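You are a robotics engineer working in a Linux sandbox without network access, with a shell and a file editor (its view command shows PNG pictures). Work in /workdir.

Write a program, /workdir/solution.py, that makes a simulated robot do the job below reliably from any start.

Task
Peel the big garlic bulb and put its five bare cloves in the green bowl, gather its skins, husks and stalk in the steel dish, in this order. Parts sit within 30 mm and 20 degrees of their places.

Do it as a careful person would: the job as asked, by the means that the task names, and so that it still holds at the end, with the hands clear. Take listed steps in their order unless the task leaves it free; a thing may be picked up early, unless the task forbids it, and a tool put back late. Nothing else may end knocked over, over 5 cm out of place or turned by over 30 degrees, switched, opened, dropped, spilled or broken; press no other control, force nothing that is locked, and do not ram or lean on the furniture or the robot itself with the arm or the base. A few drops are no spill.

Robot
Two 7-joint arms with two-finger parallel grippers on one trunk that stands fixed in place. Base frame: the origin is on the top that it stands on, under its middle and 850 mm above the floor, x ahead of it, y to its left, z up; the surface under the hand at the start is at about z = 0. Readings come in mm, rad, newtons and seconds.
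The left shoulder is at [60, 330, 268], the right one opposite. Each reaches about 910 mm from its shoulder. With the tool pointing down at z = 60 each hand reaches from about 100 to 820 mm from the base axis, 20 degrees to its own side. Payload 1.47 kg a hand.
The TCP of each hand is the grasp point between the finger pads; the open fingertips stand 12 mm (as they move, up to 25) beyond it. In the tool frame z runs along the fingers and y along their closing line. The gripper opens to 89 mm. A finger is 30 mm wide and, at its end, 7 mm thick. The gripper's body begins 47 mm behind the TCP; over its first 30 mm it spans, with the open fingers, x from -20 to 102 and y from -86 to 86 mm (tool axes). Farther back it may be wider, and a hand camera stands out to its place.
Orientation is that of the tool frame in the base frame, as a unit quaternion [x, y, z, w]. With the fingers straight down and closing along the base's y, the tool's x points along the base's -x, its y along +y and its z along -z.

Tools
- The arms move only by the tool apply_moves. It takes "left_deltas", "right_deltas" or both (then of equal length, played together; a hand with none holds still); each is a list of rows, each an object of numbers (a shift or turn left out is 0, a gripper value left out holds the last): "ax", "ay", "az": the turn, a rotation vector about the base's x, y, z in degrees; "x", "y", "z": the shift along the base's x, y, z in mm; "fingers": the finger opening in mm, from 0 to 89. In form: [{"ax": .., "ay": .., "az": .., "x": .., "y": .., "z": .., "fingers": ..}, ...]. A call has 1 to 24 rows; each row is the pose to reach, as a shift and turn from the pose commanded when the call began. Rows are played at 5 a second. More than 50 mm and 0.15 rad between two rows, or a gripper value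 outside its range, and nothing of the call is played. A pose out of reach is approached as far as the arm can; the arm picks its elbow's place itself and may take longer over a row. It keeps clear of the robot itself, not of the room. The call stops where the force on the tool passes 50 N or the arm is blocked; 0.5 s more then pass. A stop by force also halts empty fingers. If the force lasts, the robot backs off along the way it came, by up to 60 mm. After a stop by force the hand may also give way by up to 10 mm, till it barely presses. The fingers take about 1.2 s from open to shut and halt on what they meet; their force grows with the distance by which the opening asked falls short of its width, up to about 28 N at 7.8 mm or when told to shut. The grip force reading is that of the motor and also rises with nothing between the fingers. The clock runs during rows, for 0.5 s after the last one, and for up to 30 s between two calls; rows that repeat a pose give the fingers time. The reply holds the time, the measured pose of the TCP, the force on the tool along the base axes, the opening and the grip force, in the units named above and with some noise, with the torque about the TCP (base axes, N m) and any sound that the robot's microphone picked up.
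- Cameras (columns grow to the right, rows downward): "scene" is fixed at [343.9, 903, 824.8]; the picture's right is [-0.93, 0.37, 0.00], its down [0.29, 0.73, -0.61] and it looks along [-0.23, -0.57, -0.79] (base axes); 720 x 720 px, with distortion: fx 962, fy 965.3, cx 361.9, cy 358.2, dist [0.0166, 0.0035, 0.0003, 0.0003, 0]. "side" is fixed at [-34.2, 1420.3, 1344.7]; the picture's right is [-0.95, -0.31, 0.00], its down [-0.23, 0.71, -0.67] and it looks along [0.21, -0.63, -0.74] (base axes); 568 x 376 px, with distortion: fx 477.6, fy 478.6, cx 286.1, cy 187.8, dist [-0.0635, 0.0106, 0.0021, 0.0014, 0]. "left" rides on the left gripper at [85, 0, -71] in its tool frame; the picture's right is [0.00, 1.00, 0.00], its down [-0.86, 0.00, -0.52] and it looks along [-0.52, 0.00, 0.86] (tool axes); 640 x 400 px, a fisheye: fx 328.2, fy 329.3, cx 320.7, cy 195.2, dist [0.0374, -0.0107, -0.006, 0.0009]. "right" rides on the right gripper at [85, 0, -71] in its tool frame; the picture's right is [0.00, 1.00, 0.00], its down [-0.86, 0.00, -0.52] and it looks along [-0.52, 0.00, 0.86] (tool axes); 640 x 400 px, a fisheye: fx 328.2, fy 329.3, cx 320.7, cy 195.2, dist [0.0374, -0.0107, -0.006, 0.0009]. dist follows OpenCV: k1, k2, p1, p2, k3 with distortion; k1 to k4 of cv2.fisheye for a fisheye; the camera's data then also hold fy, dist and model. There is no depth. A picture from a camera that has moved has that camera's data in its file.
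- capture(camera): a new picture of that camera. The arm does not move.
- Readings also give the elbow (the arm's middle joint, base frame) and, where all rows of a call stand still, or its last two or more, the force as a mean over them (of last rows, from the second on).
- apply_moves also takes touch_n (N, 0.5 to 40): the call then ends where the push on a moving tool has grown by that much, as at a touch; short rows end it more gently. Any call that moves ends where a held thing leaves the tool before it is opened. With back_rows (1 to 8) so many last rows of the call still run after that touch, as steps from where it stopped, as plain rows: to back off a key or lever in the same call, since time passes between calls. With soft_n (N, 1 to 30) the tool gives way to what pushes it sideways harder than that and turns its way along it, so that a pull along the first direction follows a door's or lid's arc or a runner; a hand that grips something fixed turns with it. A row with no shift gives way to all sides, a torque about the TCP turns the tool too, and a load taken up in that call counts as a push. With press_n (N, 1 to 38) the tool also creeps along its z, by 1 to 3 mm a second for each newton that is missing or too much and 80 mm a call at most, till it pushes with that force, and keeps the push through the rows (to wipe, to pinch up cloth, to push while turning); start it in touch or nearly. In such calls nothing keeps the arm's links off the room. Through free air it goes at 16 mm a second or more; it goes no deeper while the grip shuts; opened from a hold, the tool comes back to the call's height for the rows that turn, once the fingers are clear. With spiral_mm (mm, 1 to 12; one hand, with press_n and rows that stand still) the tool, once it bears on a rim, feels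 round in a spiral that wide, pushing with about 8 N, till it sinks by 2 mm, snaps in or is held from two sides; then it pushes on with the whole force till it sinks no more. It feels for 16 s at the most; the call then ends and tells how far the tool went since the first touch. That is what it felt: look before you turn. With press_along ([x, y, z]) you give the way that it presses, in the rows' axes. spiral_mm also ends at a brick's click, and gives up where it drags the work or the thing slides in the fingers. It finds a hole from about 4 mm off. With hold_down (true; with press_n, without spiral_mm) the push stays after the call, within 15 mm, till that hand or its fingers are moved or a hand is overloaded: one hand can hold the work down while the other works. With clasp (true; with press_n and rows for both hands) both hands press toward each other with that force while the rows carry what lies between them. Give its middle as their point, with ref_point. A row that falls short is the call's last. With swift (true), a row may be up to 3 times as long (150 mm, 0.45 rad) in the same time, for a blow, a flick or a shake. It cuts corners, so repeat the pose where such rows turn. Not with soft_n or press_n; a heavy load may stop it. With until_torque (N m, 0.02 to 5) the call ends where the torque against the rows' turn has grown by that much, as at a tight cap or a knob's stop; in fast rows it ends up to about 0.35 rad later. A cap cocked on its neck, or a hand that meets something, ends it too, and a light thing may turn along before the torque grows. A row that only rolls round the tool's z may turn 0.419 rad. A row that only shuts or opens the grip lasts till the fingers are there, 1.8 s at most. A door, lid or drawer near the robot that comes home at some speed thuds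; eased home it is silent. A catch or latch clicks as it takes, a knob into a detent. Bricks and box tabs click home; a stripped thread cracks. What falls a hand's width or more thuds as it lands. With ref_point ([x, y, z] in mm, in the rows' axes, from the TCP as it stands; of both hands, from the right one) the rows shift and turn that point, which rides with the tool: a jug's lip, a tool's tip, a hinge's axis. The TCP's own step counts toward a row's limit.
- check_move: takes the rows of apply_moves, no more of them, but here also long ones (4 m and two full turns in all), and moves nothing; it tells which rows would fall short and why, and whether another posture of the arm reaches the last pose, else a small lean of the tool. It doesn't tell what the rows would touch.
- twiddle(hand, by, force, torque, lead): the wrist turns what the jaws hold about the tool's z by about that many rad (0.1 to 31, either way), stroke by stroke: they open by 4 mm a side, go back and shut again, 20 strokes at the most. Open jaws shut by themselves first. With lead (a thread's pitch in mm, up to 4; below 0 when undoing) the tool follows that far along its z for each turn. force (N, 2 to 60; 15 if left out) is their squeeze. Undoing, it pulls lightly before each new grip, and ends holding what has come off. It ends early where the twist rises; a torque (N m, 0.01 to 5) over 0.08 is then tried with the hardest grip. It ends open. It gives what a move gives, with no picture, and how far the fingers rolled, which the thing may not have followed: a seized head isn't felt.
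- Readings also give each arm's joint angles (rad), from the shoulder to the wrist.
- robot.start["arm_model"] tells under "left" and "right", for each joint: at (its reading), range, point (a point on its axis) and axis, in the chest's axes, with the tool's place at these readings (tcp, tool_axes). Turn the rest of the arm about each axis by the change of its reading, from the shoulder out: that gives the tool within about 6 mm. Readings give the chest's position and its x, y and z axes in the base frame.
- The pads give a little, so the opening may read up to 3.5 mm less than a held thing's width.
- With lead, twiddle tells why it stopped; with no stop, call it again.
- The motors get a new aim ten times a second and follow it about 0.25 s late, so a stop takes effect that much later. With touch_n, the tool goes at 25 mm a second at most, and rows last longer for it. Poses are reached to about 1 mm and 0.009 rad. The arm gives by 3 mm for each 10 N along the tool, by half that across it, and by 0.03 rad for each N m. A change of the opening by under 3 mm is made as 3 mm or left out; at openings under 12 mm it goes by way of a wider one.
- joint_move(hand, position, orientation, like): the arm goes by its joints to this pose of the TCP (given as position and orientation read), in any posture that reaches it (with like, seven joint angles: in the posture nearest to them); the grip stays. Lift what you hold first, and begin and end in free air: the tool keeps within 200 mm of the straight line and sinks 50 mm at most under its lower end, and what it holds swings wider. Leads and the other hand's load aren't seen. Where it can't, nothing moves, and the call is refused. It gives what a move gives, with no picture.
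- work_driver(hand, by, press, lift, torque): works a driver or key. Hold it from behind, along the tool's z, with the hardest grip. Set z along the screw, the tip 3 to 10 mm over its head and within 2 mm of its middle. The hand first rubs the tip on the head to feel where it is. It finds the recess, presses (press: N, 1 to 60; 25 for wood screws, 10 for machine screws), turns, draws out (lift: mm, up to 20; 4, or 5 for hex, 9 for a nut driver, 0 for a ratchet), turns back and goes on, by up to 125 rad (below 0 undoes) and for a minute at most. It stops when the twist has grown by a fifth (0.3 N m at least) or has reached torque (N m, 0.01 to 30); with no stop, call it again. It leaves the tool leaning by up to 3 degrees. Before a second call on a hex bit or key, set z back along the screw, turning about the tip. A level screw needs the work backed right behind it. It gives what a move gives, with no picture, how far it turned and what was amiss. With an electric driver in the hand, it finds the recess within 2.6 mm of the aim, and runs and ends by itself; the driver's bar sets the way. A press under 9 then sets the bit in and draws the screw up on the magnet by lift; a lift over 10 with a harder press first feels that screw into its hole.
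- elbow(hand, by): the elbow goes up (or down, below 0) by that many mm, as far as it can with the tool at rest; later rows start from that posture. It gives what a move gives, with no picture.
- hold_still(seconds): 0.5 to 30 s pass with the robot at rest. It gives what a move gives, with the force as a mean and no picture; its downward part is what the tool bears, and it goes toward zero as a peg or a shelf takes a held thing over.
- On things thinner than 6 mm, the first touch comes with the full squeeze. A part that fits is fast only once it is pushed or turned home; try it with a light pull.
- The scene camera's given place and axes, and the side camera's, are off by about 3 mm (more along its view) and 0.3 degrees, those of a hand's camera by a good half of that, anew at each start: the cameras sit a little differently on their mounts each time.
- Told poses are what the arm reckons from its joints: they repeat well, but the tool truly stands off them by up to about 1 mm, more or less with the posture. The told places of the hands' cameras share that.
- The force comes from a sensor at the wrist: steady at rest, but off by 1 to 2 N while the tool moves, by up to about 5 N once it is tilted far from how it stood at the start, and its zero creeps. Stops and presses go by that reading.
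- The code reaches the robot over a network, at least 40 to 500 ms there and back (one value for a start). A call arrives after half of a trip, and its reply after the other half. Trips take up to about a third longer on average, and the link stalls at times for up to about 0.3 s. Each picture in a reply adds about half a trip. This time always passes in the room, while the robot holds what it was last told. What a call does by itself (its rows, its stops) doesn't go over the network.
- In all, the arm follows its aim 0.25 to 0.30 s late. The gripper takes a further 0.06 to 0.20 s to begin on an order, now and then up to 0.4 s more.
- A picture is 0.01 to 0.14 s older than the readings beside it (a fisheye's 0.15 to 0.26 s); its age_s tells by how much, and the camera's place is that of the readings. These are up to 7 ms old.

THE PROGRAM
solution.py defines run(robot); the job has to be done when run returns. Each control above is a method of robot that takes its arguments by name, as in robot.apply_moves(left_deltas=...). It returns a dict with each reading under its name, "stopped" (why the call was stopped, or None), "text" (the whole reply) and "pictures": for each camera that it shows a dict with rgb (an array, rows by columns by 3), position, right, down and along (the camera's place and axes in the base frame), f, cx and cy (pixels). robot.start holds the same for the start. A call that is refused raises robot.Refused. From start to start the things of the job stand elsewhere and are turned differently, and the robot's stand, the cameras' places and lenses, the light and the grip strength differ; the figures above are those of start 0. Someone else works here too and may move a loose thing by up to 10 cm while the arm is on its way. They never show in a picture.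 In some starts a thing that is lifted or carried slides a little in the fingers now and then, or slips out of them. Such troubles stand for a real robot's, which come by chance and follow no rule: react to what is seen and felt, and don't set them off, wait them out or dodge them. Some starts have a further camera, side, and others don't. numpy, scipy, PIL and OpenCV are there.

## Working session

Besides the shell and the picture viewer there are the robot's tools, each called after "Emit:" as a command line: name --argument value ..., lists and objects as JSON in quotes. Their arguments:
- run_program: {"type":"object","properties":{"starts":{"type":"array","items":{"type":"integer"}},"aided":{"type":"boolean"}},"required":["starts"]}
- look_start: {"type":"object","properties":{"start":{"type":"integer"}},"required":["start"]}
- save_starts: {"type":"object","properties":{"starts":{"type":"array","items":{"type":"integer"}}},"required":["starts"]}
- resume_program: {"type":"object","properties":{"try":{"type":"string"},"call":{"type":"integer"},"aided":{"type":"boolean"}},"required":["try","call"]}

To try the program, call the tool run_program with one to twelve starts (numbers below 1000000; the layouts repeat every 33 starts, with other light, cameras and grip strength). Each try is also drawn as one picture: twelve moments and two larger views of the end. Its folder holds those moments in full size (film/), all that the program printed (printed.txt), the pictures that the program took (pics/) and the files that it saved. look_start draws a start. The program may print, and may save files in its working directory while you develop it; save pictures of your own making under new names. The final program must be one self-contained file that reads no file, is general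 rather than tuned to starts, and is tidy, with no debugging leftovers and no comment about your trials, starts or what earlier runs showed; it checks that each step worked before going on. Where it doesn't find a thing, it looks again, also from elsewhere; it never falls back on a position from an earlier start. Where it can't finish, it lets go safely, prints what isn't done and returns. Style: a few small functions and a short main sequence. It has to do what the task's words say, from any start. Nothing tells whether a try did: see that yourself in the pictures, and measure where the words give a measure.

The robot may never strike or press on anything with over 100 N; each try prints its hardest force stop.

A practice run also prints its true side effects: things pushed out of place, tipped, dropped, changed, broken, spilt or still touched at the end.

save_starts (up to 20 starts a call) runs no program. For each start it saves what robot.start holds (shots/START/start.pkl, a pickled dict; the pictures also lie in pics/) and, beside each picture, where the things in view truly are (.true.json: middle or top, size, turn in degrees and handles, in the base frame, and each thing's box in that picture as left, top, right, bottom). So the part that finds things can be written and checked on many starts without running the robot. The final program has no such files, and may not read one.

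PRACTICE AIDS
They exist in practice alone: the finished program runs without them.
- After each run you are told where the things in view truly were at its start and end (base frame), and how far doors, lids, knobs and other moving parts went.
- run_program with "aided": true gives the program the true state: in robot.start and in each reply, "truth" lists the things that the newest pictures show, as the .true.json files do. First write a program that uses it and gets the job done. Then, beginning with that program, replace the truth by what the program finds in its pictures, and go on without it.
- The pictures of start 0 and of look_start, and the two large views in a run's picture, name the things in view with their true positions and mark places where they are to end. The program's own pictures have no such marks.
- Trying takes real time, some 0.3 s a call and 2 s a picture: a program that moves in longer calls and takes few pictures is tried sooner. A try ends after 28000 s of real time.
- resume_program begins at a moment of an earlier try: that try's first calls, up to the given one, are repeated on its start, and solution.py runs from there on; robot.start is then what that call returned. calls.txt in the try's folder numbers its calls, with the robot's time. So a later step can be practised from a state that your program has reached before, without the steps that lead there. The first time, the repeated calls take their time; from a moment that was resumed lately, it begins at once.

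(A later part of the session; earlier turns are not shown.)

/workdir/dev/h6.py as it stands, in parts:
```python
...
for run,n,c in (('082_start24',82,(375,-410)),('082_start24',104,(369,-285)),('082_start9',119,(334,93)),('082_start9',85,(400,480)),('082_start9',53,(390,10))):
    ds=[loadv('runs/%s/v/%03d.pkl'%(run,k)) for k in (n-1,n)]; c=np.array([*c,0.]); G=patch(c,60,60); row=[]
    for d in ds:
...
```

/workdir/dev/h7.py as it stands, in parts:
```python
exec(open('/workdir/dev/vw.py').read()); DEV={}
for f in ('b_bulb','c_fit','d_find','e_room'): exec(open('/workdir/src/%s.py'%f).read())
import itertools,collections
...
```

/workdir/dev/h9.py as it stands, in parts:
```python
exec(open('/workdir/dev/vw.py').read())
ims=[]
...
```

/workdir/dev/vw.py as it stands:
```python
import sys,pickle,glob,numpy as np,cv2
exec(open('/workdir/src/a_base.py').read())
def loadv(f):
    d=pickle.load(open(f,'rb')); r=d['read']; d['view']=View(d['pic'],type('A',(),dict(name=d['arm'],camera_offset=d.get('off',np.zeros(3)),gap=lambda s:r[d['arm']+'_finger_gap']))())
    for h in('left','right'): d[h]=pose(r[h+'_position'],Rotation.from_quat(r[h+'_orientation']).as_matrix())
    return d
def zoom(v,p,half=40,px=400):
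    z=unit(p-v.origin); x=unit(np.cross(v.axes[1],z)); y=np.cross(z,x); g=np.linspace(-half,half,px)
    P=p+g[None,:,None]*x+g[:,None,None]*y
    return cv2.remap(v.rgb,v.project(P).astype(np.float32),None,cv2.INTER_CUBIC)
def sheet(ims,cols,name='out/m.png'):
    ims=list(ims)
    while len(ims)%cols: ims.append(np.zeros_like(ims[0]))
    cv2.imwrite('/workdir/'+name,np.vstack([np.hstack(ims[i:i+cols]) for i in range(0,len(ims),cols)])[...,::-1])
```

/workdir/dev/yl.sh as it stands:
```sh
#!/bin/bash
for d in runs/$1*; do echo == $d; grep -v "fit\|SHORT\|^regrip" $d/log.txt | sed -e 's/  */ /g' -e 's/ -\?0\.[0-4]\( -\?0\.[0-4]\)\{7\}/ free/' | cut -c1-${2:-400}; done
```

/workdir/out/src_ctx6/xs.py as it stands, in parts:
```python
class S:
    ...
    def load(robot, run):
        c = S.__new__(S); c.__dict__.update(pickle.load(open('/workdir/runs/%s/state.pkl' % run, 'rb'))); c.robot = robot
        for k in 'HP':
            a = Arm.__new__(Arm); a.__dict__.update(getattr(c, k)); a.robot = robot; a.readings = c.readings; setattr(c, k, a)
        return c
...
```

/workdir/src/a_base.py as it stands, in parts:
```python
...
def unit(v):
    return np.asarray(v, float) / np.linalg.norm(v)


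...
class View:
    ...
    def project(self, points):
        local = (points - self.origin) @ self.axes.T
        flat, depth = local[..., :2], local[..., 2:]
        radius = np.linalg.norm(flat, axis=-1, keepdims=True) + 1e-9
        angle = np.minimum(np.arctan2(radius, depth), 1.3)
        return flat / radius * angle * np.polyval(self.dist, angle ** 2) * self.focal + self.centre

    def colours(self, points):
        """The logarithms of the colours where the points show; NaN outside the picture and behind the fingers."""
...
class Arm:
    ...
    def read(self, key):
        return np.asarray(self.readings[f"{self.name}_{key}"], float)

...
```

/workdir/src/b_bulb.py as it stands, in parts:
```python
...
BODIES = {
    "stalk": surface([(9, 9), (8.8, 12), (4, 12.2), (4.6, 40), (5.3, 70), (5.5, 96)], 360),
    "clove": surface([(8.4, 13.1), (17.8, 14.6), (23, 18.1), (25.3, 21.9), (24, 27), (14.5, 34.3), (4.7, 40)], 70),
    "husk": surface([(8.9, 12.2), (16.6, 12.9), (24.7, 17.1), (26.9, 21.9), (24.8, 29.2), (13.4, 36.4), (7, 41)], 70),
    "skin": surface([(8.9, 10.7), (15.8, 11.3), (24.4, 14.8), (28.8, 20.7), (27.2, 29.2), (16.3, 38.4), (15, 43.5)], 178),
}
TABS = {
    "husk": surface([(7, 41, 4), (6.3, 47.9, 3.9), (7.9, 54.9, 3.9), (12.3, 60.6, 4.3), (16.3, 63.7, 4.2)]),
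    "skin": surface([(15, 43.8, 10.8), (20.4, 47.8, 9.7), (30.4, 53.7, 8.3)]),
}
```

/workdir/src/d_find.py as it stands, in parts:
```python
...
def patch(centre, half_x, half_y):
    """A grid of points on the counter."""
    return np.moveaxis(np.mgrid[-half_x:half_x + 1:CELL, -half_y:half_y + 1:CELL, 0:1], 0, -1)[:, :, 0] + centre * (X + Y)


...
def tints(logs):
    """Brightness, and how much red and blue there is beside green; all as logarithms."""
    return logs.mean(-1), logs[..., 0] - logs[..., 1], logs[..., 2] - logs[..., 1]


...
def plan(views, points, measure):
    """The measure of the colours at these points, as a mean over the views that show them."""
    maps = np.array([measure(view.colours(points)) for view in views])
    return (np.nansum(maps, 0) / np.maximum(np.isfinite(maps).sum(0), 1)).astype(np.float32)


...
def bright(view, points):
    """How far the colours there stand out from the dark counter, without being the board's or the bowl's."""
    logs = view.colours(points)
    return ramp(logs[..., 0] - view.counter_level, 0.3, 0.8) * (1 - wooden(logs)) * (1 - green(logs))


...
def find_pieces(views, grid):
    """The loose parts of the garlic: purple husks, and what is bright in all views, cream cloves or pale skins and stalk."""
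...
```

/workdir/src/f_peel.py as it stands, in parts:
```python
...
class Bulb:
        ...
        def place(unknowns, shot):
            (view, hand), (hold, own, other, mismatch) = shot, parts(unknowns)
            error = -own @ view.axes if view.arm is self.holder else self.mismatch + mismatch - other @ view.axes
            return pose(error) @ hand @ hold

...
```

View /workdir/out/m.png

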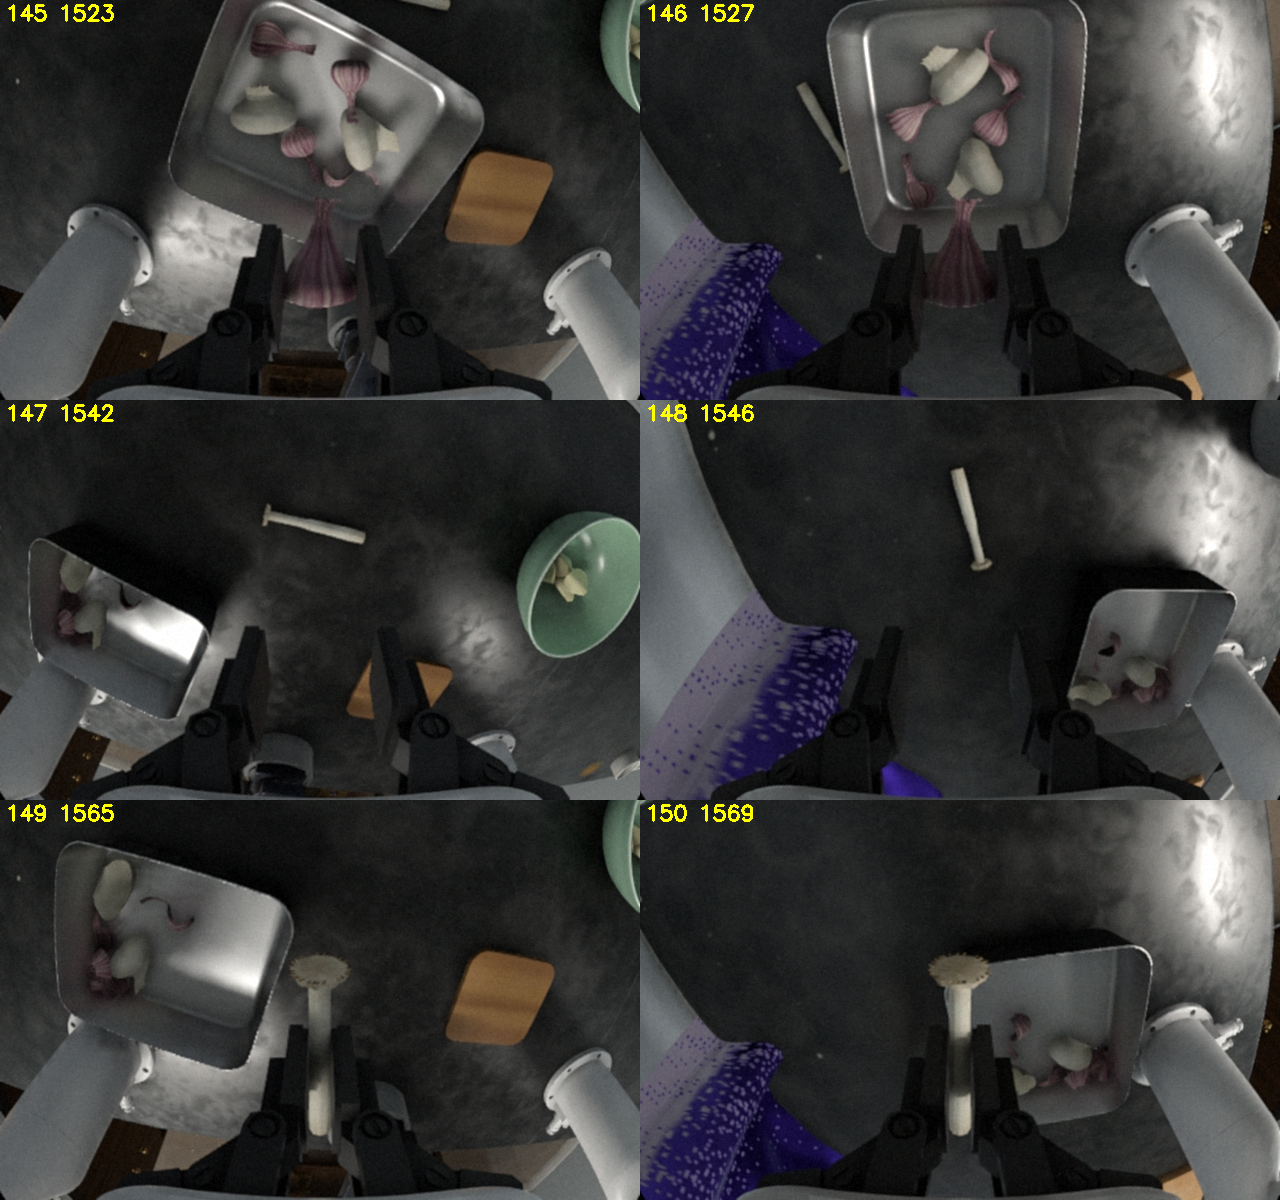

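```bash
cd /workdir && dev/yl.sh 089_start51 200 | grep -v "^ put.*True" | cut -c1-220
```

```text
== runs/089_start51
search {'bulb': [180.0, -30.0], 'bowl': [434.0, -192.0], 'dish': [266.0, 194.0]}
foreign []
 locate bulb [168.0, -32.0] 0.2 last [180.0, -30.0] true [171.0, -33.0]
bulb [169.2, -32.5] -81.0 true ([171.0, -33.0, 52.0], -79.0)
skin 0 | g18.4<pop> v0.1 0.1 0.4 0.9<pop> B<snap, snap> o AGAIN up s2 h5 c0
skin 0 | g18.4<pop> v0.6 free True up s2 h5 c0
 lay skin [400.0, 480.0] 20.0 True 48.3 140.0
skin 180 | g18.9 v-0.5 0.3 0.3 1.0<pop> B<snap> o AGAIN up s1 h5 c1
skin 180 | g18.9<pop> v0.4 free True up s1 h5 c0
 STOP left 190.9 stopped (left hand): the held thing left the tool; the commanded pose is now the measured 
 lay skin [370.0, 400.0] 20.0 False 64.0 194.3
inspect skin [(0, 0.97), (180, 0.81)] []
husk 162 | g8.7<thud><pop> v-0.1 free cream 0.00 purple 0.52 True up s0 h5 c3
 lay husk [400.0, 300.0] 17.5 True 28.8 242.8
husk 90 | g8.7<pop> v0.1 free cream 0.00 purple 0.86 True up s0 h4 c4
 lay husk [400.0, 90.0] 14.35 True 30.2 283.2
husk 18 | g8.7<pop> v0.1 -0.2 -0.1 -0.1 -0.0 0.6 1.8 B o CLAMP g30.4 [-0.3 -1.2 -2.9] <snap> o AGAIN up s0 h3 c4
husk 18 | g8.7<pop> v0.5 free cream 0.00 purple 0.83 True up s0 h3 c5
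 lay husk [360.0, 30.0] 20.0 True 29.4 366.0
husk 306 | g8.7 v-0.2 0.9 B o CLAMP g30.4 [-0.2 -0.9 -3.8] o AGAIN up s0 h2 c5
husk 306 | g8.7<pop> v0.4 -0.1 -0.2 1.8 B o CLAMP g29.9 [-0.2 -0.9 -4.2] <snap> o AGAIN up s0 h2 c5
husk 306 | g8.7 v0.4 1.2 B o CLAMP g31.3 [-0.9 -0.4 -2.6] o AGAIN up s0 h2 c5
husk 306 | g8.7<pop> v0.2 0.1 0.2 0.1 1.2 B o CLAMP g30.8 [-0.7 -0.8 -3.2] <snap> o AGAIN up s0 h2 c5
husk 234 | g8.7 v-0.2 0.1 0.1 0.0 0.0 1.0<pop> B o CLAMP g29.9 [-0.3 -1.3 -4.6] <snap> o AGAIN up s0 h2 c5
husk 234 | g8.7<pop> v0.1 free cream 0.00 purple 0.72 True up s0 h2 c5
 lay husk [290.0, 10.0] 14.24 False 29.2 586.6
inspect husk [(162, 0.0), (90, 0.0), (18, 0.0), (306, 0.82), (234, 0.0)] [306]
husk 306 | g8.7 v-1.0 free cream 0.00 purple 0.55 True <pop> up s0 h1 c5
 lay husk [400.0, -30.0] 12.43 True 29.3 653.0
inspect husk [(162, 0.0), (90, 0.0), (18, 0.0), (306, 0.0), (234, 0.0)] []
clove 18 at [ 380. -320.] gap 15 touch 1.7 2.2 5.9 2.6pop <pop> 738.1
clove 90 at [ 380. -380.] gap 11 touch 2.1 1.9 -1.4pop <pop> 752.4
clove 162 at [ 400. -440.] gap 17 touch 2.9 1.8 4.7 6.8 -0.7pop <pop> 769.5
clove 234 at [ 340. -470.] gap 18 touch 0.9 2.4 4.8 -0.5pop <pop> 788.0
clove 306 at [340. -20.] gap 5 touch -0.2 2.7 1.1pop <pop> 807.4
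inspect clove [(18, 0.0), (90, 0.0), (162, 0.0), (234, 0.0), (306, 0.0)] []
stalk -33 at [350. -90.] gap 2 touch 1.8
 look 82 clove [380.0, -320.0] clove [2, 3] [316, 18, 16] (clove 6)
pick clove right open 39 clear 20 z 27.0 gap 24.8
 locate bowl [450.0, -202.0] 0.94 last [434.0, -192.0] true [451.0, -202.0]
 look 86 clove [380.0, -380.0] clove [9, -16] [432, 22, 19] (clove 1)
pick clove right open 43 clear 15 z 26.7 gap 25.5
 look 90 clove [400.0, -440.0] clove [0, -4] [396, 21, 17] (clove 4)
pick clove right open 40 clear 20 z 27.1 gap 23.2
 look 94 clove [340.0, -470.0] clove [1, -14] [352, 20, 17] (clove 3)
pick clove right open 40 clear 20 z 27.1 gap 21.2
 look 98 clove [340.0, -20.0] clove [1, 1] [340, 21, 16] (clove 6)
pick clove right open 40 clear 2 z 26.5 gap 25.5
 look 106 skin [363.0, 451.0] skin [-2, -2] [1676, 46, 37] ( skin 3)
stock [('skin', [400.0, 480.0]), ('skin', [375.0, 373.0]), ('husk', [400.0, 300.0]), ('husk', [400.0, 90.0]), ('husk', [360.0, 30.0]), ('husk', [296.0, 33.0]), ('husk', [400.0, -30.0]), ('stalk', [350
 look 108 skin [400.0, 480.0] skin [2, 10] [1636, 46, 35] ( skin 3)
 STOP left 1097.2 stopped in row 4 (left hand): the held thing left the tool; the commanded pose is now the 
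pick skin left open 76 clear 12 z 26.5 FAILED gap 26.0 
 look 112 skin [375.0, 373.0] 
 look 116 skin [361.0, 449.0] clove [-112, -49] [832, 43, 20] ( skin 19)
 look 120 skin [402.0, 490.0] 
 look 122 skin [390.0, 431.0] skin [0, 1] [1644, 47, 35] ( skin 5)
 STOP left 1169.4 stopped in row 2 (left hand): the held thing left the tool; the commanded pose is now the 
pick skin left open 75 clear 20 z 26.7 FAILED gap 32.0 
 look 124 skin [270.0, 396.0] skin [-20, -20] [652, 28, 23] ( skin 33); skin [-5, 11] [932, 60, 22] ( skin 6)
pick skin left open 70 clear 11 z 32.2 FAILED gap 0.0 
 look 128 skin [390.0, 432.0] clove [-67, 31] [360, 21, 17] ( skin 15)
 look 132 skin [250.0, 375.0] 
 look 136 skin [265.0, 407.0] 
 look 138 skin [329.0, 482.0] skin [-4, -9] [1364, 46, 37] ( skin 5)
pick skin left open 77 clear 20 z 26.9 gap 57.3
 look 142 husk [400.0, 300.0] husk [2, 6] [996, 49, 25] ( husk 6)
pick husk left open 52 clear 20 z 27.0 gap 29.9
 look 146 husk [400.0, 90.0] husk [4, -5] [1020, 47, 28] ( husk 7)
pick husk left open 56 clear 7 z 26.7 gap 29.9
 look 150 husk [360.0, 30.0] husk [7, -1] [1028, 49, 27] ( husk 6)
pick husk left open 56 clear 9 z 26.6 gap 29.7
 look 156 husk [296.0, 33.0] 
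 look 158 husk [400.0, -30.0] husk [6, 1] [948, 49, 24] ( husk 6)
pick husk left open 54 clear 20 z 26.8 gap 29.2
 look 162 husk [313.0, 8.0] husk [0, 0] [1036, 46, 24] ( husk 6)
pick husk left open 56 clear 20 z 34.4 gap 29.7
 look 166 stalk [350.0, -90.0] stalk [0, 1] [784, 89, 9] (stalk 2)
pick stalk left open 37 clear 20 z 28.0 gap 29.2
 look 174 husk [312.0, 8.0] husk [1, -1] [1040, 46, 24] ( husk 6)
 look 176 skin [208.0, 462.0] skin [6, -19] [640, 52, 18] ( skin 18)
 look 178 stalk [348.0, -86.0] stalk [0, 0] [824, 90, 9] (stalk 1)
stock [('husk', [314.0, 6.0]), ('skin', [214.0, 443.0]), ('stalk', [348.0, -87.0])] {'clove': 5, 'skin': 1, 'husk': 5, 'stalk': 1}
 look 180 skin [214.0, 443.0] skin [-2, 13] [1256, 54, 40] ( skin 5)
 STOP left 1592.1 stopped in row 4 (left hand): the held thing left the tool; the commanded pose is now the 
pick skin left open 81 clear 20 z 36.1 FAILED gap 0.7 <thud>
 look 184 skin [212.0, 456.0] 
 look 186 husk [314.0, 6.0] husk [1, 0] [1032, 46, 25] ( husk 6)
pick husk left open 52 clear 20 z 27.2 gap 6.0
 look 190 husk [325.0, 474.0] husk [-1, 1] [1068, 47, 24] ( husk 6)
pick husk left open 51 clear 20 z 26.8 gap 6.0
 look 194 stalk [348.0, -87.0] stalk [0, -2] [724, 88, 9] (stalk 3)
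pick stalk left open 35 clear 20 z 26.5 gap 9.7
stock [] {'clove': 5, 'skin': 1, 'husk': 7, 'stalk': 2}
 look 206 skin [187.0, 476.0] skin [-3, -20] [600, 42, 18] ( skin 21)
stock [('skin', [184.0, 456.0])] {'clove': 5, 'skin': 1, 'husk': 7, 'stalk': 2}
GIVEUP not every skin and husk and stalk could be gathered 1775.2
```

```bash
cd /workdir && dev/yl.sh 089_start89 200 | cut -c1-170;  dev/yl.sh 089_start37 200 | grep -v "^ put.*True\|^ look\|^pick.*gap [0-9.]*$\|^ lay" | cut -c1-170
```

```text
== runs/089_start89
search {'bulb': [236.0, 274.0], 'bowl': [346.0, 104.0], 'dish': [110.0, 546.0]}
foreign []
 locate bulb [238.0, 270.0] 0.14 last [236.0, 274.0] true [233.0, 271.0]
bulb [234.3, 272.1] -63.0 true ([233.0, 271.0, 52.0], -66.0)
skin 0 | g18.5 v0.2 0.0 1.8 B<pop><snap> o AGAIN up s2 h5 c0
skin 0 | g18.5<pop> v0.4 free True up s2 h5 c0
 lay skin [380.0, -290.0] 20.0 True 49.4 158.1
skin 180 | g18.8 v-0.2 -0.0 -0.2 -0.0 -0.0 0.3 1.4<pop><snap> B o AGAIN up s1 h5 c2
skin 180 | g18.8<pop> v0.4 free True up s1 h5 c2
 lay skin [350.0, -210.0] 18.44 True 47.6 228.8
inspect skin [(0, 0.9), (180, 0.78)] []
husk 162 | g8.8<pop> v-0.1 free cream 0.00 purple 0.87 True up s0 h5 c4
 lay husk [400.0, -150.0] 11.95 True 28.7 288.5
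husk 90 | g8.8<pop> v-0.0 free cream 0.00 purple 0.92 True up s0 h4 c4
 lay husk [320.0, -140.0] 17.21 True 30.4 340.0
husk 18 | g8.8<pop> v0.0 free cream 0.00 purple 0.96 True up s0 h3 c5
 lay husk [270.0, -90.0] 20.0 True 30.7 387.4
husk 306 | g8.8<pop> v0.1 free cream 0.00 purple 0.80 True up s0 h2 c5
 lay husk [400.0, -80.0] 11.59 True 30.6 430.6
husk 234 | g8.8<pop> v-0.0 free cream 0.00 purple 0.97 True up s0 h1 c5
 lay husk [330.0, -50.0] 14.95 True 29.6 477.4
inspect husk [(162, 0.0), (90, 0.0), (18, 0.0), (306, 0.0), (234, 0.0)] []
clove 18 at [400. 230.] gap 20 touch 1.1 1.8 -1.1pop <pop> 567.5
clove 90 at [380. 290.] gap 12 touch 0.8 <pop> 581.9
clove 162 at [390. 350.] gap 12 touch 1.9 1.7 3.9 2.1pop <pop> 598.9
clove 234 at [400. 410.] gap 14 touch 2.1 1.8 5.1 0.3pop <pop> 617.6
clove 306 at [350. 440.] gap 20 touch 0.1 <pop> 633.7
inspect clove [(18, 0.01), (90, 0.89), (90, 0.62), (90, 0.95), (162, 0.01), (234, 0.0), (306, 0.0)] [90]
clove 90 at [380. 480.] gap 7 touch -1.7 2.3 4.3 6.2 8.4 9.8 10.3 709.4
inspect clove [(18, 0.0), (90, 0.0), (162, 0.0), (234, 0.0), (306, 0.0)] []
== runs/089_start37
search {'bulb': [238.0, 14.0], 'bowl': [268.0, 216.0], 'dish': [254.0, -204.0]}
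foreign [('skin', [32.0, -9.0])]
bulb [234.9, 13.7] 75.0 true ([233.0, 13.0, 52.0], 73.0)
skin 0 | g18.9 v-0.5 0.0 0.0 -0.1 1.3 B o<pop> AGAIN <snap> up s2 h5 c1
skin 0 | g18.9<pop> v0.5 0.0 0.2 1.5<snap> B o AGAIN up s2 h5 c0
skin 0 | g18.9<pop> v-0.2 free True up s2 h5 c0
skin 180 | g18.5<pop> v0.1 free True up s1 h5 c0
inspect skin [(0, 0.9), (180, 0.76)] []
husk 162 | g8.8<pop> v-0.7 free cream 0.00 purple 0.67 True up s0 h5 c4
husk 90 | g8.8<pop> v-0.2 free cream 0.00 purple 0.91 True up s0 h4 c5
husk 18 | g8.8 v-0.5 -0.0 -0.0 1.2<pop> B o CLAMP g31.1 [ 0.8 0.1 -3.6] <snap> o<pop> AGAIN up s0 h3 c5
husk 18 | g8.8<pop, thud> v0.2 free cream 0.00 purple 0.67 True up s0 h2 c4
husk 306 | g0.0 v-0.1 False up s0 h1 c5
husk 234 | g8.8 v-0.6 0.1 1.2 B o CLAMP g31.1 [-0.7 0.4 -3. ] o AGAIN up s0 h1 c5
husk 234 | g8.8<pop> v-0.0 free cream 0.00 purple 0.78 True up s0 h1 c5
inspect husk [(162, 0.0), (90, 0.0), (18, 0.0), (306, 0.0), (234, 0.0)] []
clove 18 at [400. 110.] gap 15 touch 0.9 <pop><snap> 557.8
clove 90 at [400. 250.] gap 20 touch 0.6 2.1 -1.3pop <pop> 573.7
clove 162 at [400. 310.] gap 11 touch -0.0 1.8 4.5 1.2pop <pop> 592.5
clove 234 at [370. 360.] gap 14 touch 0.2 1.7 4.6 -1.0pop <pop> 611.8
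clove 306 at [370. 420.] gap 13 touch 1.1 1.6 4.6 -1.3pop <pop> 629.4
inspect clove [(18, 0.94), (18, 1.0), (18, 1.0), (90, 0.87), (90, 0.78), (90, 1.0), (162, 0.0), (234, 0.0), (306, 0.0)] [18, 90]
clove 18 at [400. 170.] gap 12 touch 0.0 1.9 -0.5pop <pop> 702.8
clove 90 at [400. 470.] gap 14 touch -3.4 717.9
inspect clove [(18, 0.0), (90, 0.0), (162, 0.0), (234, 0.0), (306, 0.0)] []
stalk 51 at [310. -50.] gap 10 touch 1.1
stock [('skin', [400.0, -480.0]), ('skin', [370.0, -400.0]), ('husk', [400.0, -330.0]), ('husk', [400.0, -140.0]), ('husk', [360.0, -80.0]), ('husk', [353.0, -15.0]), ('h
 STOP right 1067.9 stopped in row 4 (right hand): the held thing left the tool; the commanded pose is now the
pick skin right open 72 clear 19 z 26.4 FAILED gap 31.8 
 STOP right 1318.6 stopped in row 4 (right hand): the held thing left the tool; the commanded pose is now the
pick husk right open 53 clear 2 z 30.4 FAILED gap 0.0 
stock [] {'clove': 5, 'skin': 2, 'husk': 5, 'stalk': 1}
DONE 1414.9 elbow (-82, [345.0, -325.0, 300.0], [-0.0, -0.0, -1.0])
```

```bash
cd /workdir && python3 - <<'EOF'
exec(open('dev/vw.py').read())
ims=[]
for n in (107,108,113,114,115,116,123,124,125,126,161,162,179,180,203,204,205,206):
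    d=loadv('runs/089_start51/v/%03d.pkl'%n); im=cv2.resize(d['view'].rgb,(426,266),interpolation=cv2.INTER_AREA); cv2.putText(im,'%d %.0f'%(n,d['read']['clock']),(5,20),0,0.6,(255,255,0),2); ims.append(im)
    print(n,[(np.round(t['centre']).tolist(),np.round(t['size']).tolist()) for t in d['truth'] if 'skin' in t['name']])
sheet(ims,3)
EOF
```

```text
107 [([402.0, 487.0, 15.0], [31.0, 58.0, 44.0]), ([360.0, 446.0, 15.0], [31.0, 58.0, 44.0]), ([286.0, 751.0, 16.0], [17.0, 17.0, 27.0])]
108 [([402.0, 487.0, 15.0], [31.0, 58.0, 44.0]), ([360.0, 446.0, 15.0], [31.0, 58.0, 44.0]), ([286.0, 751.0, 16.0], [17.0, 17.0, 27.0])]
113 [([395.0, 431.0, 15.0], [31.0, 58.0, 44.0]), ([269.0, 402.0, 14.0], [31.0, 58.0, 44.0]), ([286.0, 751.0, 16.0], [17.0, 17.0, 27.0])]
114 [([395.0, 431.0, 15.0], [31.0, 58.0, 44.0]), ([269.0, 402.0, 14.0], [31.0, 58.0, 44.0]), ([286.0, 751.0, 16.0], [17.0, 17.0, 27.0])]
115 [([395.0, 431.0, 15.0], [31.0, 58.0, 44.0]), ([269.0, 402.0, 14.0], [31.0, 58.0, 44.0]), ([286.0, 751.0, 16.0], [17.0, 17.0, 27.0])]
116 [([395.0, 431.0, 15.0], [31.0, 58.0, 44.0]), ([269.0, 402.0, 14.0], [31.0, 58.0, 44.0]), ([286.0, 751.0, 16.0], [17.0, 17.0, 27.0])]
123 [([325.0, 478.0, 14.0], [31.0, 58.0, 44.0]), ([269.0, 402.0, 14.0], [31.0, 58.0, 44.0]), ([270.0, 751.0, 16.0], [16.0, 20.0, 27.0])]
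124 [([325.0, 478.0, 14.0], [31.0, 58.0, 44.0]), ([269.0, 402.0, 14.0], [31.0, 58.0, 44.0]), ([270.0, 751.0, 16.0], [16.0, 20.0, 27.0])]
125 [([325.0, 478.0, 14.0], [31.0, 58.0, 44.0]), ([214.0, 461.0, 14.0], [31.0, 58.0, 44.0]), ([286.0, 751.0, 16.0], [17.0, 17.0, 27.0])]
126 [([325.0, 478.0, 14.0], [31.0, 58.0, 44.0]), ([214.0, 461.0, 14.0], [31.0, 58.0, 44.0]), ([286.0, 751.0, 16.0], [17.0, 17.0, 27.0])]
161 [([308.0, 174.0, 18.0], [31.0, 58.0, 44.0]), ([214.0, 461.0, 14.0], [31.0, 58.0, 44.0])]
162 [([308.0, 174.0, 18.0], [31.0, 58.0, 44.0]), ([214.0, 461.0, 14.0], [31.0, 58.0, 44.0])]
179 [([308.0, 174.0, 18.0], [31.0, 58.0, 44.0]), ([214.0, 461.0, 14.0], [31.0, 58.0, 44.0]), ([270.0, 751.0, 16.0], [16.0, 20.0, 27.0])]
180 [([308.0, 174.0, 18.0], [31.0, 58.0, 44.0]), ([214.0, 461.0, 14.0], [31.0, 58.0, 44.0]), ([270.0, 751.0, 16.0], [16.0, 20.0, 27.0])]
203 [([311.0, 172.0, 18.0], [31.0, 58.0, 44.0]), ([185.0, 477.0, 14.0], [31.0, 58.0, 44.0])]
204 [([311.0, 172.0, 18.0], [31.0, 58.0, 44.0]), ([185.0, 477.0, 14.0], [31.0, 58.0, 44.0])]
205 [([311.0, 172.0, 18.0], [31.0, 58.0, 44.0]), ([185.0, 477.0, 14.0], [31.0, 58.0, 44.0])]
206 [([311.0, 172.0, 18.0], [31.0, 58.0, 44.0]), ([185.0, 477.0, 14.0], [31.0, 58.0, 44.0]), ([270.0, 751.0, 16.0], [16.0, 20.0, 27.0])]
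```

View /workdir/out/m.png

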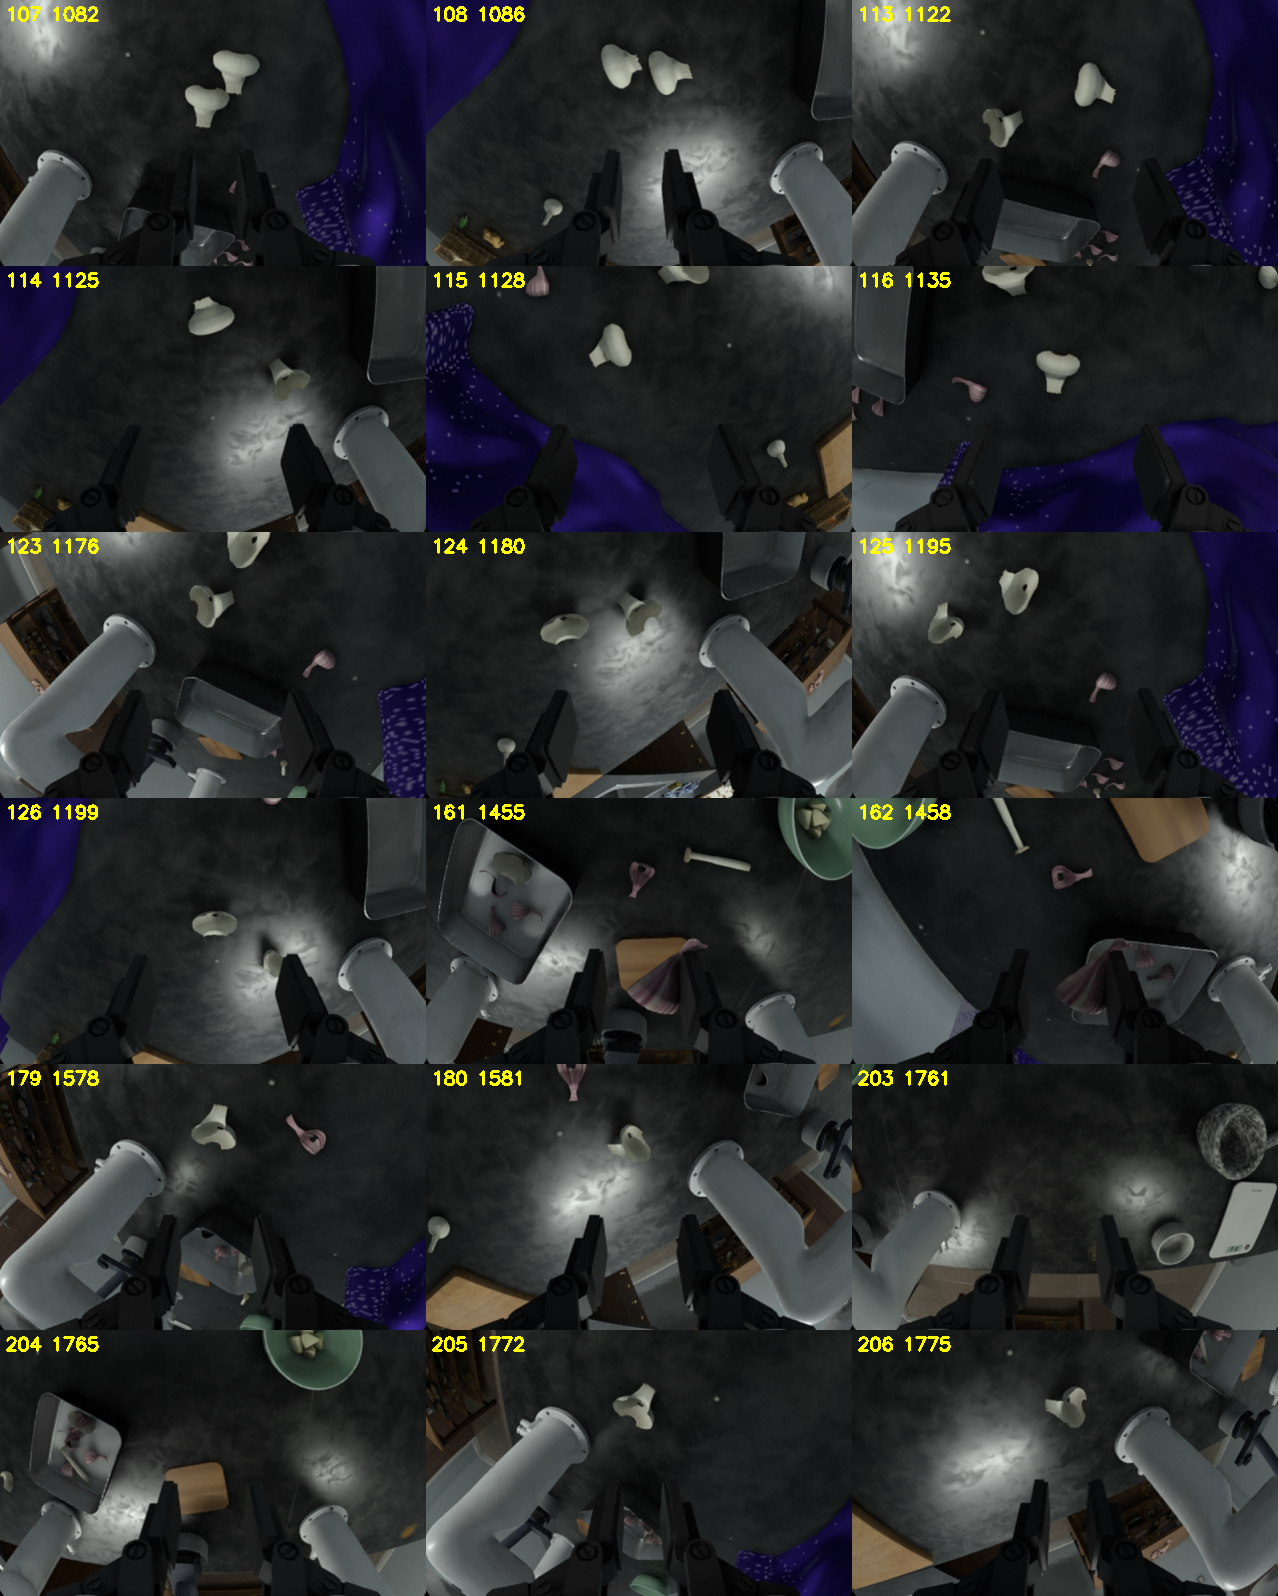

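```bash
cd /workdir && cat > dev/pm.py <<'EOF'
import sys
exec(open('/workdir/dev/vw.py').read())
DEV={}
for f in ('b_bulb','c_fit','d_find'): exec(open('/workdir/src/%s.py'%f).read())
def row(run,ns,c,half=50):
    ds=[loadv('runs/%s/v/%03d.pkl'%(run,n)) for n in ns]; views=[d['view'] for d in ds]
    g=patch(np.array([c[0],c[1],0.]),half,half); fine=np.stack([cv2.resize(g[...,k],(200,200)) for k in range(3)],-1)
    ims=[cv2.remap(v.rgb,v.project(fine+10*Z).astype(np.float32),None,cv2.INTER_LINEAR) for v in views[:2]]
    votes=np.array([bright(v,g+10*Z) for v in views])
    up=lambda m: cv2.cvtColor(cv2.resize(np.uint8(np.nan_to_num(m)*255),(200,200),interpolation=cv2.INTER_NEAREST),cv2.COLOR_GRAY2RGB)
    ims+=[up(votes[0]),up(votes[1]),up(np.fmin.reduce(votes)),up(plan(views,g+10*Z,yellowish))]
    ps=find_pieces(views,patch(np.array([c[0],c[1],0.]),140,140))
    print(ns,[(p.kind,np.round(p.place[:2]-c).tolist(),DEV['feats'][tuple(p.place)]) for p in ps if np.linalg.norm(p.place[:2]-c)<45])
    return ims
EOF
python3 - <<'EOF'
exec(open('/workdir/dev/pm.py').read())
R='089_start51'
ims=row(R,(113,114),(269,402))+row(R,(123,124),(269,402))+row(R,(125,126),(325,478))+row(R,(179,180),(214,461))+row(R,(205,206),(185,477))+row(R,(81,82),(382,-317))+row(R,(107,108),(402,487))
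sheet(ims,6)
EOF
```

```text
(113, 114) [('clove', [-19.0, -4.0], [812, 41, 21, 0.71, 0.97, 0.4]), ('skin', [1.0, -4.0], [936, 50, 39, 0.17, 0.93, 0.34])]
(123, 124) [('skin', [-19.0, -27.0], [676, 28, 24, 0.19, 0.84, 0.27]), ('skin', [-4.0, 5.0], [944, 59, 22, 0.15, 0.85, 0.24])]
(125, 126) [('skin', [-1.0, -2.0], [1084, 52, 30, 0.27, 0.98, 0.25])]
(179, 180) [('skin', [-2.0, -5.0], [1292, 54, 40, 0.07, 0.89, 0.22])]
(205, 206) [('skin', [-1.0, -21.0], [604, 40, 18, 0.13, 0.9, 0.04])]
(81, 82) [('clove', [0.0, -0.0], [300, 18, 16, 1.0, 0.95, 0.0])]
(107, 108) [('skin', [0.0, 3.0], [1656, 46, 36, 0.04, 0.99, 0.01])]
```

View /workdir/out/m.png

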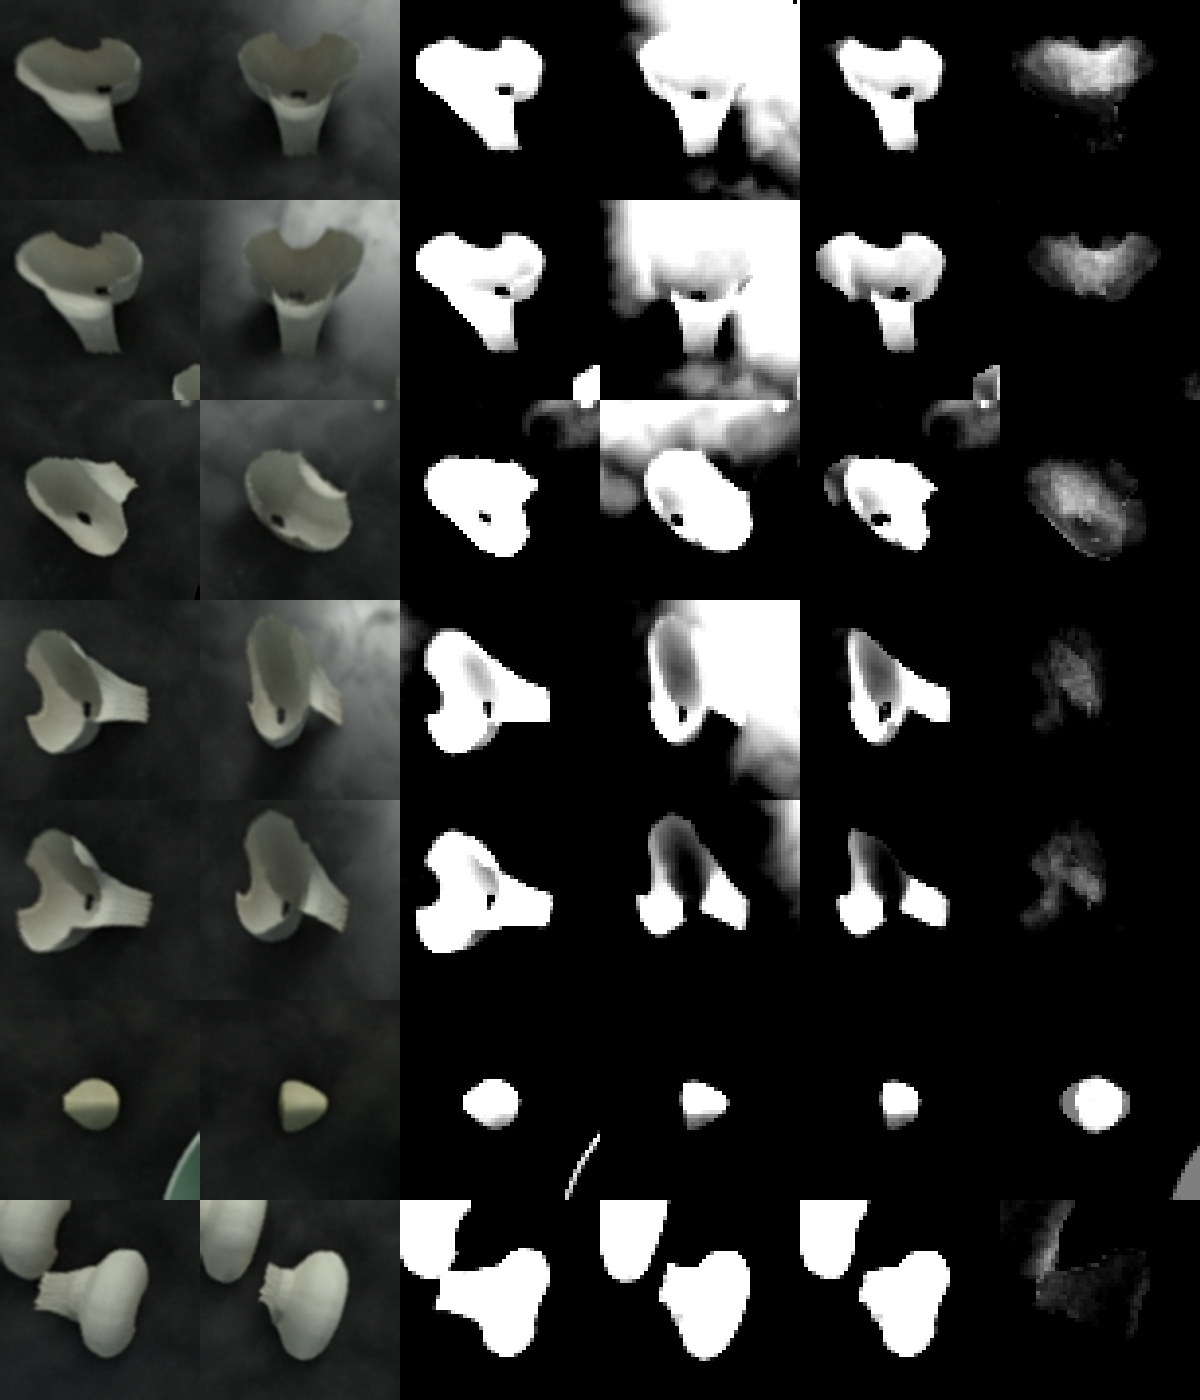

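```bash
cd /workdir && cat dev/h7.py | head -40; ls runs | tail -30 | tr '\n' ' '
```

```text
exec(open('/workdir/dev/vw.py').read()); DEV={}
for f in ('b_bulb','c_fit','d_find','e_room'): exec(open('/workdir/src/%s.py'%f).read())
import itertools,collections
R=collections.defaultdict(list)
for run in sys.argv[1:]:
    fs=sorted(glob.glob('runs/%s/v/*.pkl'%run)); ds=[pickle.load(open(f,'rb'))['tag'] for f in fs]; i=0
    while i<len(ds):
        tag=ds[i]; n=4 if tag in('stock','survey') else 2
        if tag not in('stock','survey','piece'): i+=1; continue
        g=[loadv(f) for f in fs[i:i+n]]; i+=n; T={tuple(t['centre']):t for d in g for t in d['truth']}.values()
        c=(g[0][g[0]['arm']][:3,3])*(1,1,0); ps=find_pieces([d['view'] for d in g],WHOLE if n==4 else patch(c,140,140))
        for p in ps:
            t=min(T,key=lambda t:np.linalg.norm(t['centre'][:2]-p.place[:2])+99*('garlic' not in t['name'] or 'board' in t['name'])); e=np.linalg.norm(t['centre'][:2]-p.place[:2])
            inv=any(np.linalg.norm(q['centre'][:2]-p.place[:2])<r for q in T for nm,r in (('bowl',76),('steel dish',100)) if q['name']==nm)
            if inv or abs(p.place[1])>520 or not 0<p.place[0]<480 or tag=='survey' and e<30: continue
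            if p.kind=='husk' and not 650<len(p.points)*4<1400: print(run,i,n,p.place,DEV['feats'][tuple(p.place)])
            R[(n,p.kind,t['name'][-5:].strip() if e<30 else 'FALSE')].append(DEV['feats'][tuple(p.place)]+[e])
for k in sorted(R):
    a=np.array(R[k]); print(k,len(a),' '.join('%g..%g'%(round(lo,2),round(hi,2)) for lo,hi in zip(a.min(0),a.max(0))))
    if k[2]=='FALSE': print('     ',np.round(a[:,:-1],2).tolist()[:8])
080_start39 080_start43 080_start49 080_start50 080_start52 080_start54 080_start56 080_start58 080_start63 080_start64 081_start9 082_start24 082_start9 083_start19 083_start2 083_start5 084_start19 084_start2 084_start5 085_start5 085_start9 086_start5 086_start9 087_start9 088_start24 088_start9 089_start37 089_start38 089_start51 089_start89 
```

```bash
cd /workdir && cat > dev/h8.py <<'EOF'
exec(open('/workdir/dev/pm.py').read())
import os
for run in sorted(os.listdir('runs')):
    fs=sorted(glob.glob('runs/%s/v/*.pkl'%run))
    if int(run[:3])<79 or not fs: continue
    C=[];S=[];U=[]
    for f in fs:
        d0=pickle.load(open(f,'rb'))
        T=[t for t in d0['truth'] if t['centre'][2]<22 and t['name'] in('big garlic clove','big garlic skin')]
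        if not T or d0['tag'] not in ('piece','stock'): continue
        d=loadv(f); v=d['view']
        ves=[t for t in d0['truth'] if t['name'] in('bowl','steel dish')]
        for t in T:
            c=np.array(t['centre'],float)
            if any(np.linalg.norm((c-x['centre'])[:2])<110 for x in ves) or np.linalg.norm((c-v.origin)[:2])>260: continue
            g=patch(c,6,6)+c[2]*Z; L=v.colours(g)
            if not np.isfinite(L).all(): continue
            lv,r,b=tints(L); (C if 'clove' in t['name'] else S).append((np.median(-b),np.median(L[...,0])-v.counter_level,np.median(r)))
    q=lambda A,k: np.round(np.percentile(np.array(A)[:,k],[0,10,50,90,100]),2).tolist() if A else None
    if C or S: print(run,len(C),'clove y',q(C,0),'| skin',len(S),q(S,0),'lev',q(S,1))
EOF
python3 dev/h8.py
```

```text
082_start24 29 clove y [0.19, 0.19, 0.2, 0.21, 0.21] | skin 32 [0.07, 0.08, 0.08, 0.09, 0.1] lev [1.15, 1.36, 1.47, 1.52, 1.54]
082_start9 37 clove y [0.17, 0.17, 0.2, 0.21, 0.22] | skin 30 [0.08, 0.08, 0.1, 0.11, 0.11] lev [0.89, 0.94, 1.11, 1.27, 1.44]
083_start19 18 clove y [0.18, 0.19, 0.21, 0.22, 0.23] | skin 14 [0.07, 0.07, 0.09, 0.11, 0.11] lev [1.07, 1.14, 1.18, 1.22, 1.24]
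083_start2 28 clove y [0.17, 0.17, 0.2, 0.21, 0.21] | skin 12 [0.07, 0.08, 0.08, 0.09, 0.09] lev [1.38, 1.4, 1.49, 1.51, 1.53]
089_start37 48 clove y [0.18, 0.19, 0.21, 0.23, 0.24] | skin 14 [0.07, 0.07, 0.08, 0.09, 0.1] lev [1.11, 1.32, 1.45, 1.54, 1.57]
089_start38 23 clove y [0.19, 0.2, 0.21, 0.22, 0.25] | skin 11 [0.09, 0.09, 0.1, 0.11, 0.11] lev [1.08, 1.14, 1.31, 1.41, 1.47]
089_start51 19 clove y [0.18, 0.18, 0.21, 0.22, 0.22] | skin 77 [0.08, 0.09, 0.11, 0.13, 0.14] lev [0.32, 0.74, 1.11, 1.4, 1.52]
```

```bash
cd /workdir && cat > dev/h9.py <<'EOF'
exec(open('/workdir/dev/pm.py').read())
for kind in ('skin','husk'):
    P=np.vstack([BODIES[kind],TABS[kind]]); com=P.mean(0); H=spatial.ConvexHull(P[::3]); V=H.points[H.vertices]
    print(kind,'com',com.round(1))
    rng=np.random.default_rng(0); ends=[]
    for i in range(200):
        d=unit(rng.normal(size=3)); h=lambda d: ((V-com)@d).max()
        for it in range(600):
            c=[unit(d+0.03*rng.normal(size=3)) for _ in range(4)]; b=min(c,key=h)
            if h(b)<h(d): d=b
        ends.append(np.r_[d,h(d)])
    ends=np.array(ends); used=np.zeros(len(ends),bool)
    for e in ends[np.argsort(ends[:,3])]:
        m=(ends[:,:3]@e[:3]>0.97)&~used
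        if m.sum(): print('  down',e[:3].round(2),'h %.1f'%e[3],'pitch %.0f'%np.degrees(np.arctan2(e[0],-e[2])),m.sum()); used|=m
EOF
python3 dev/h9.py
```

```text
skin com [15.4  0.  26.2]
  down [ 1.   -0.   -0.04] h 13.7 pitch 88 72
  down [ 0.45 -0.01 -0.89] h 14.5 pitch 27 67
  down [-1.  0.  0.] h 15.1 pitch -90 39
  down [-0.34  0.    0.94] h 20.7 pitch -160 16
  down [-0.07 -0.74  0.67] h 23.4 pitch -174 1
  down [-0.07  0.74  0.67] h 23.4 pitch -174 5
husk com [18.  -0.  28.6]
  down [0.97 0.   0.26] h 7.2 pitch 105 108
  down [-0.57  0.82 -0.  ] h 10.3 pitch -90 40
  down [-0.57 -0.82  0.  ] h 10.3 pitch -90 35
  down [-1.   -0.03 -0.04] h 11.5 pitch -88 17
```

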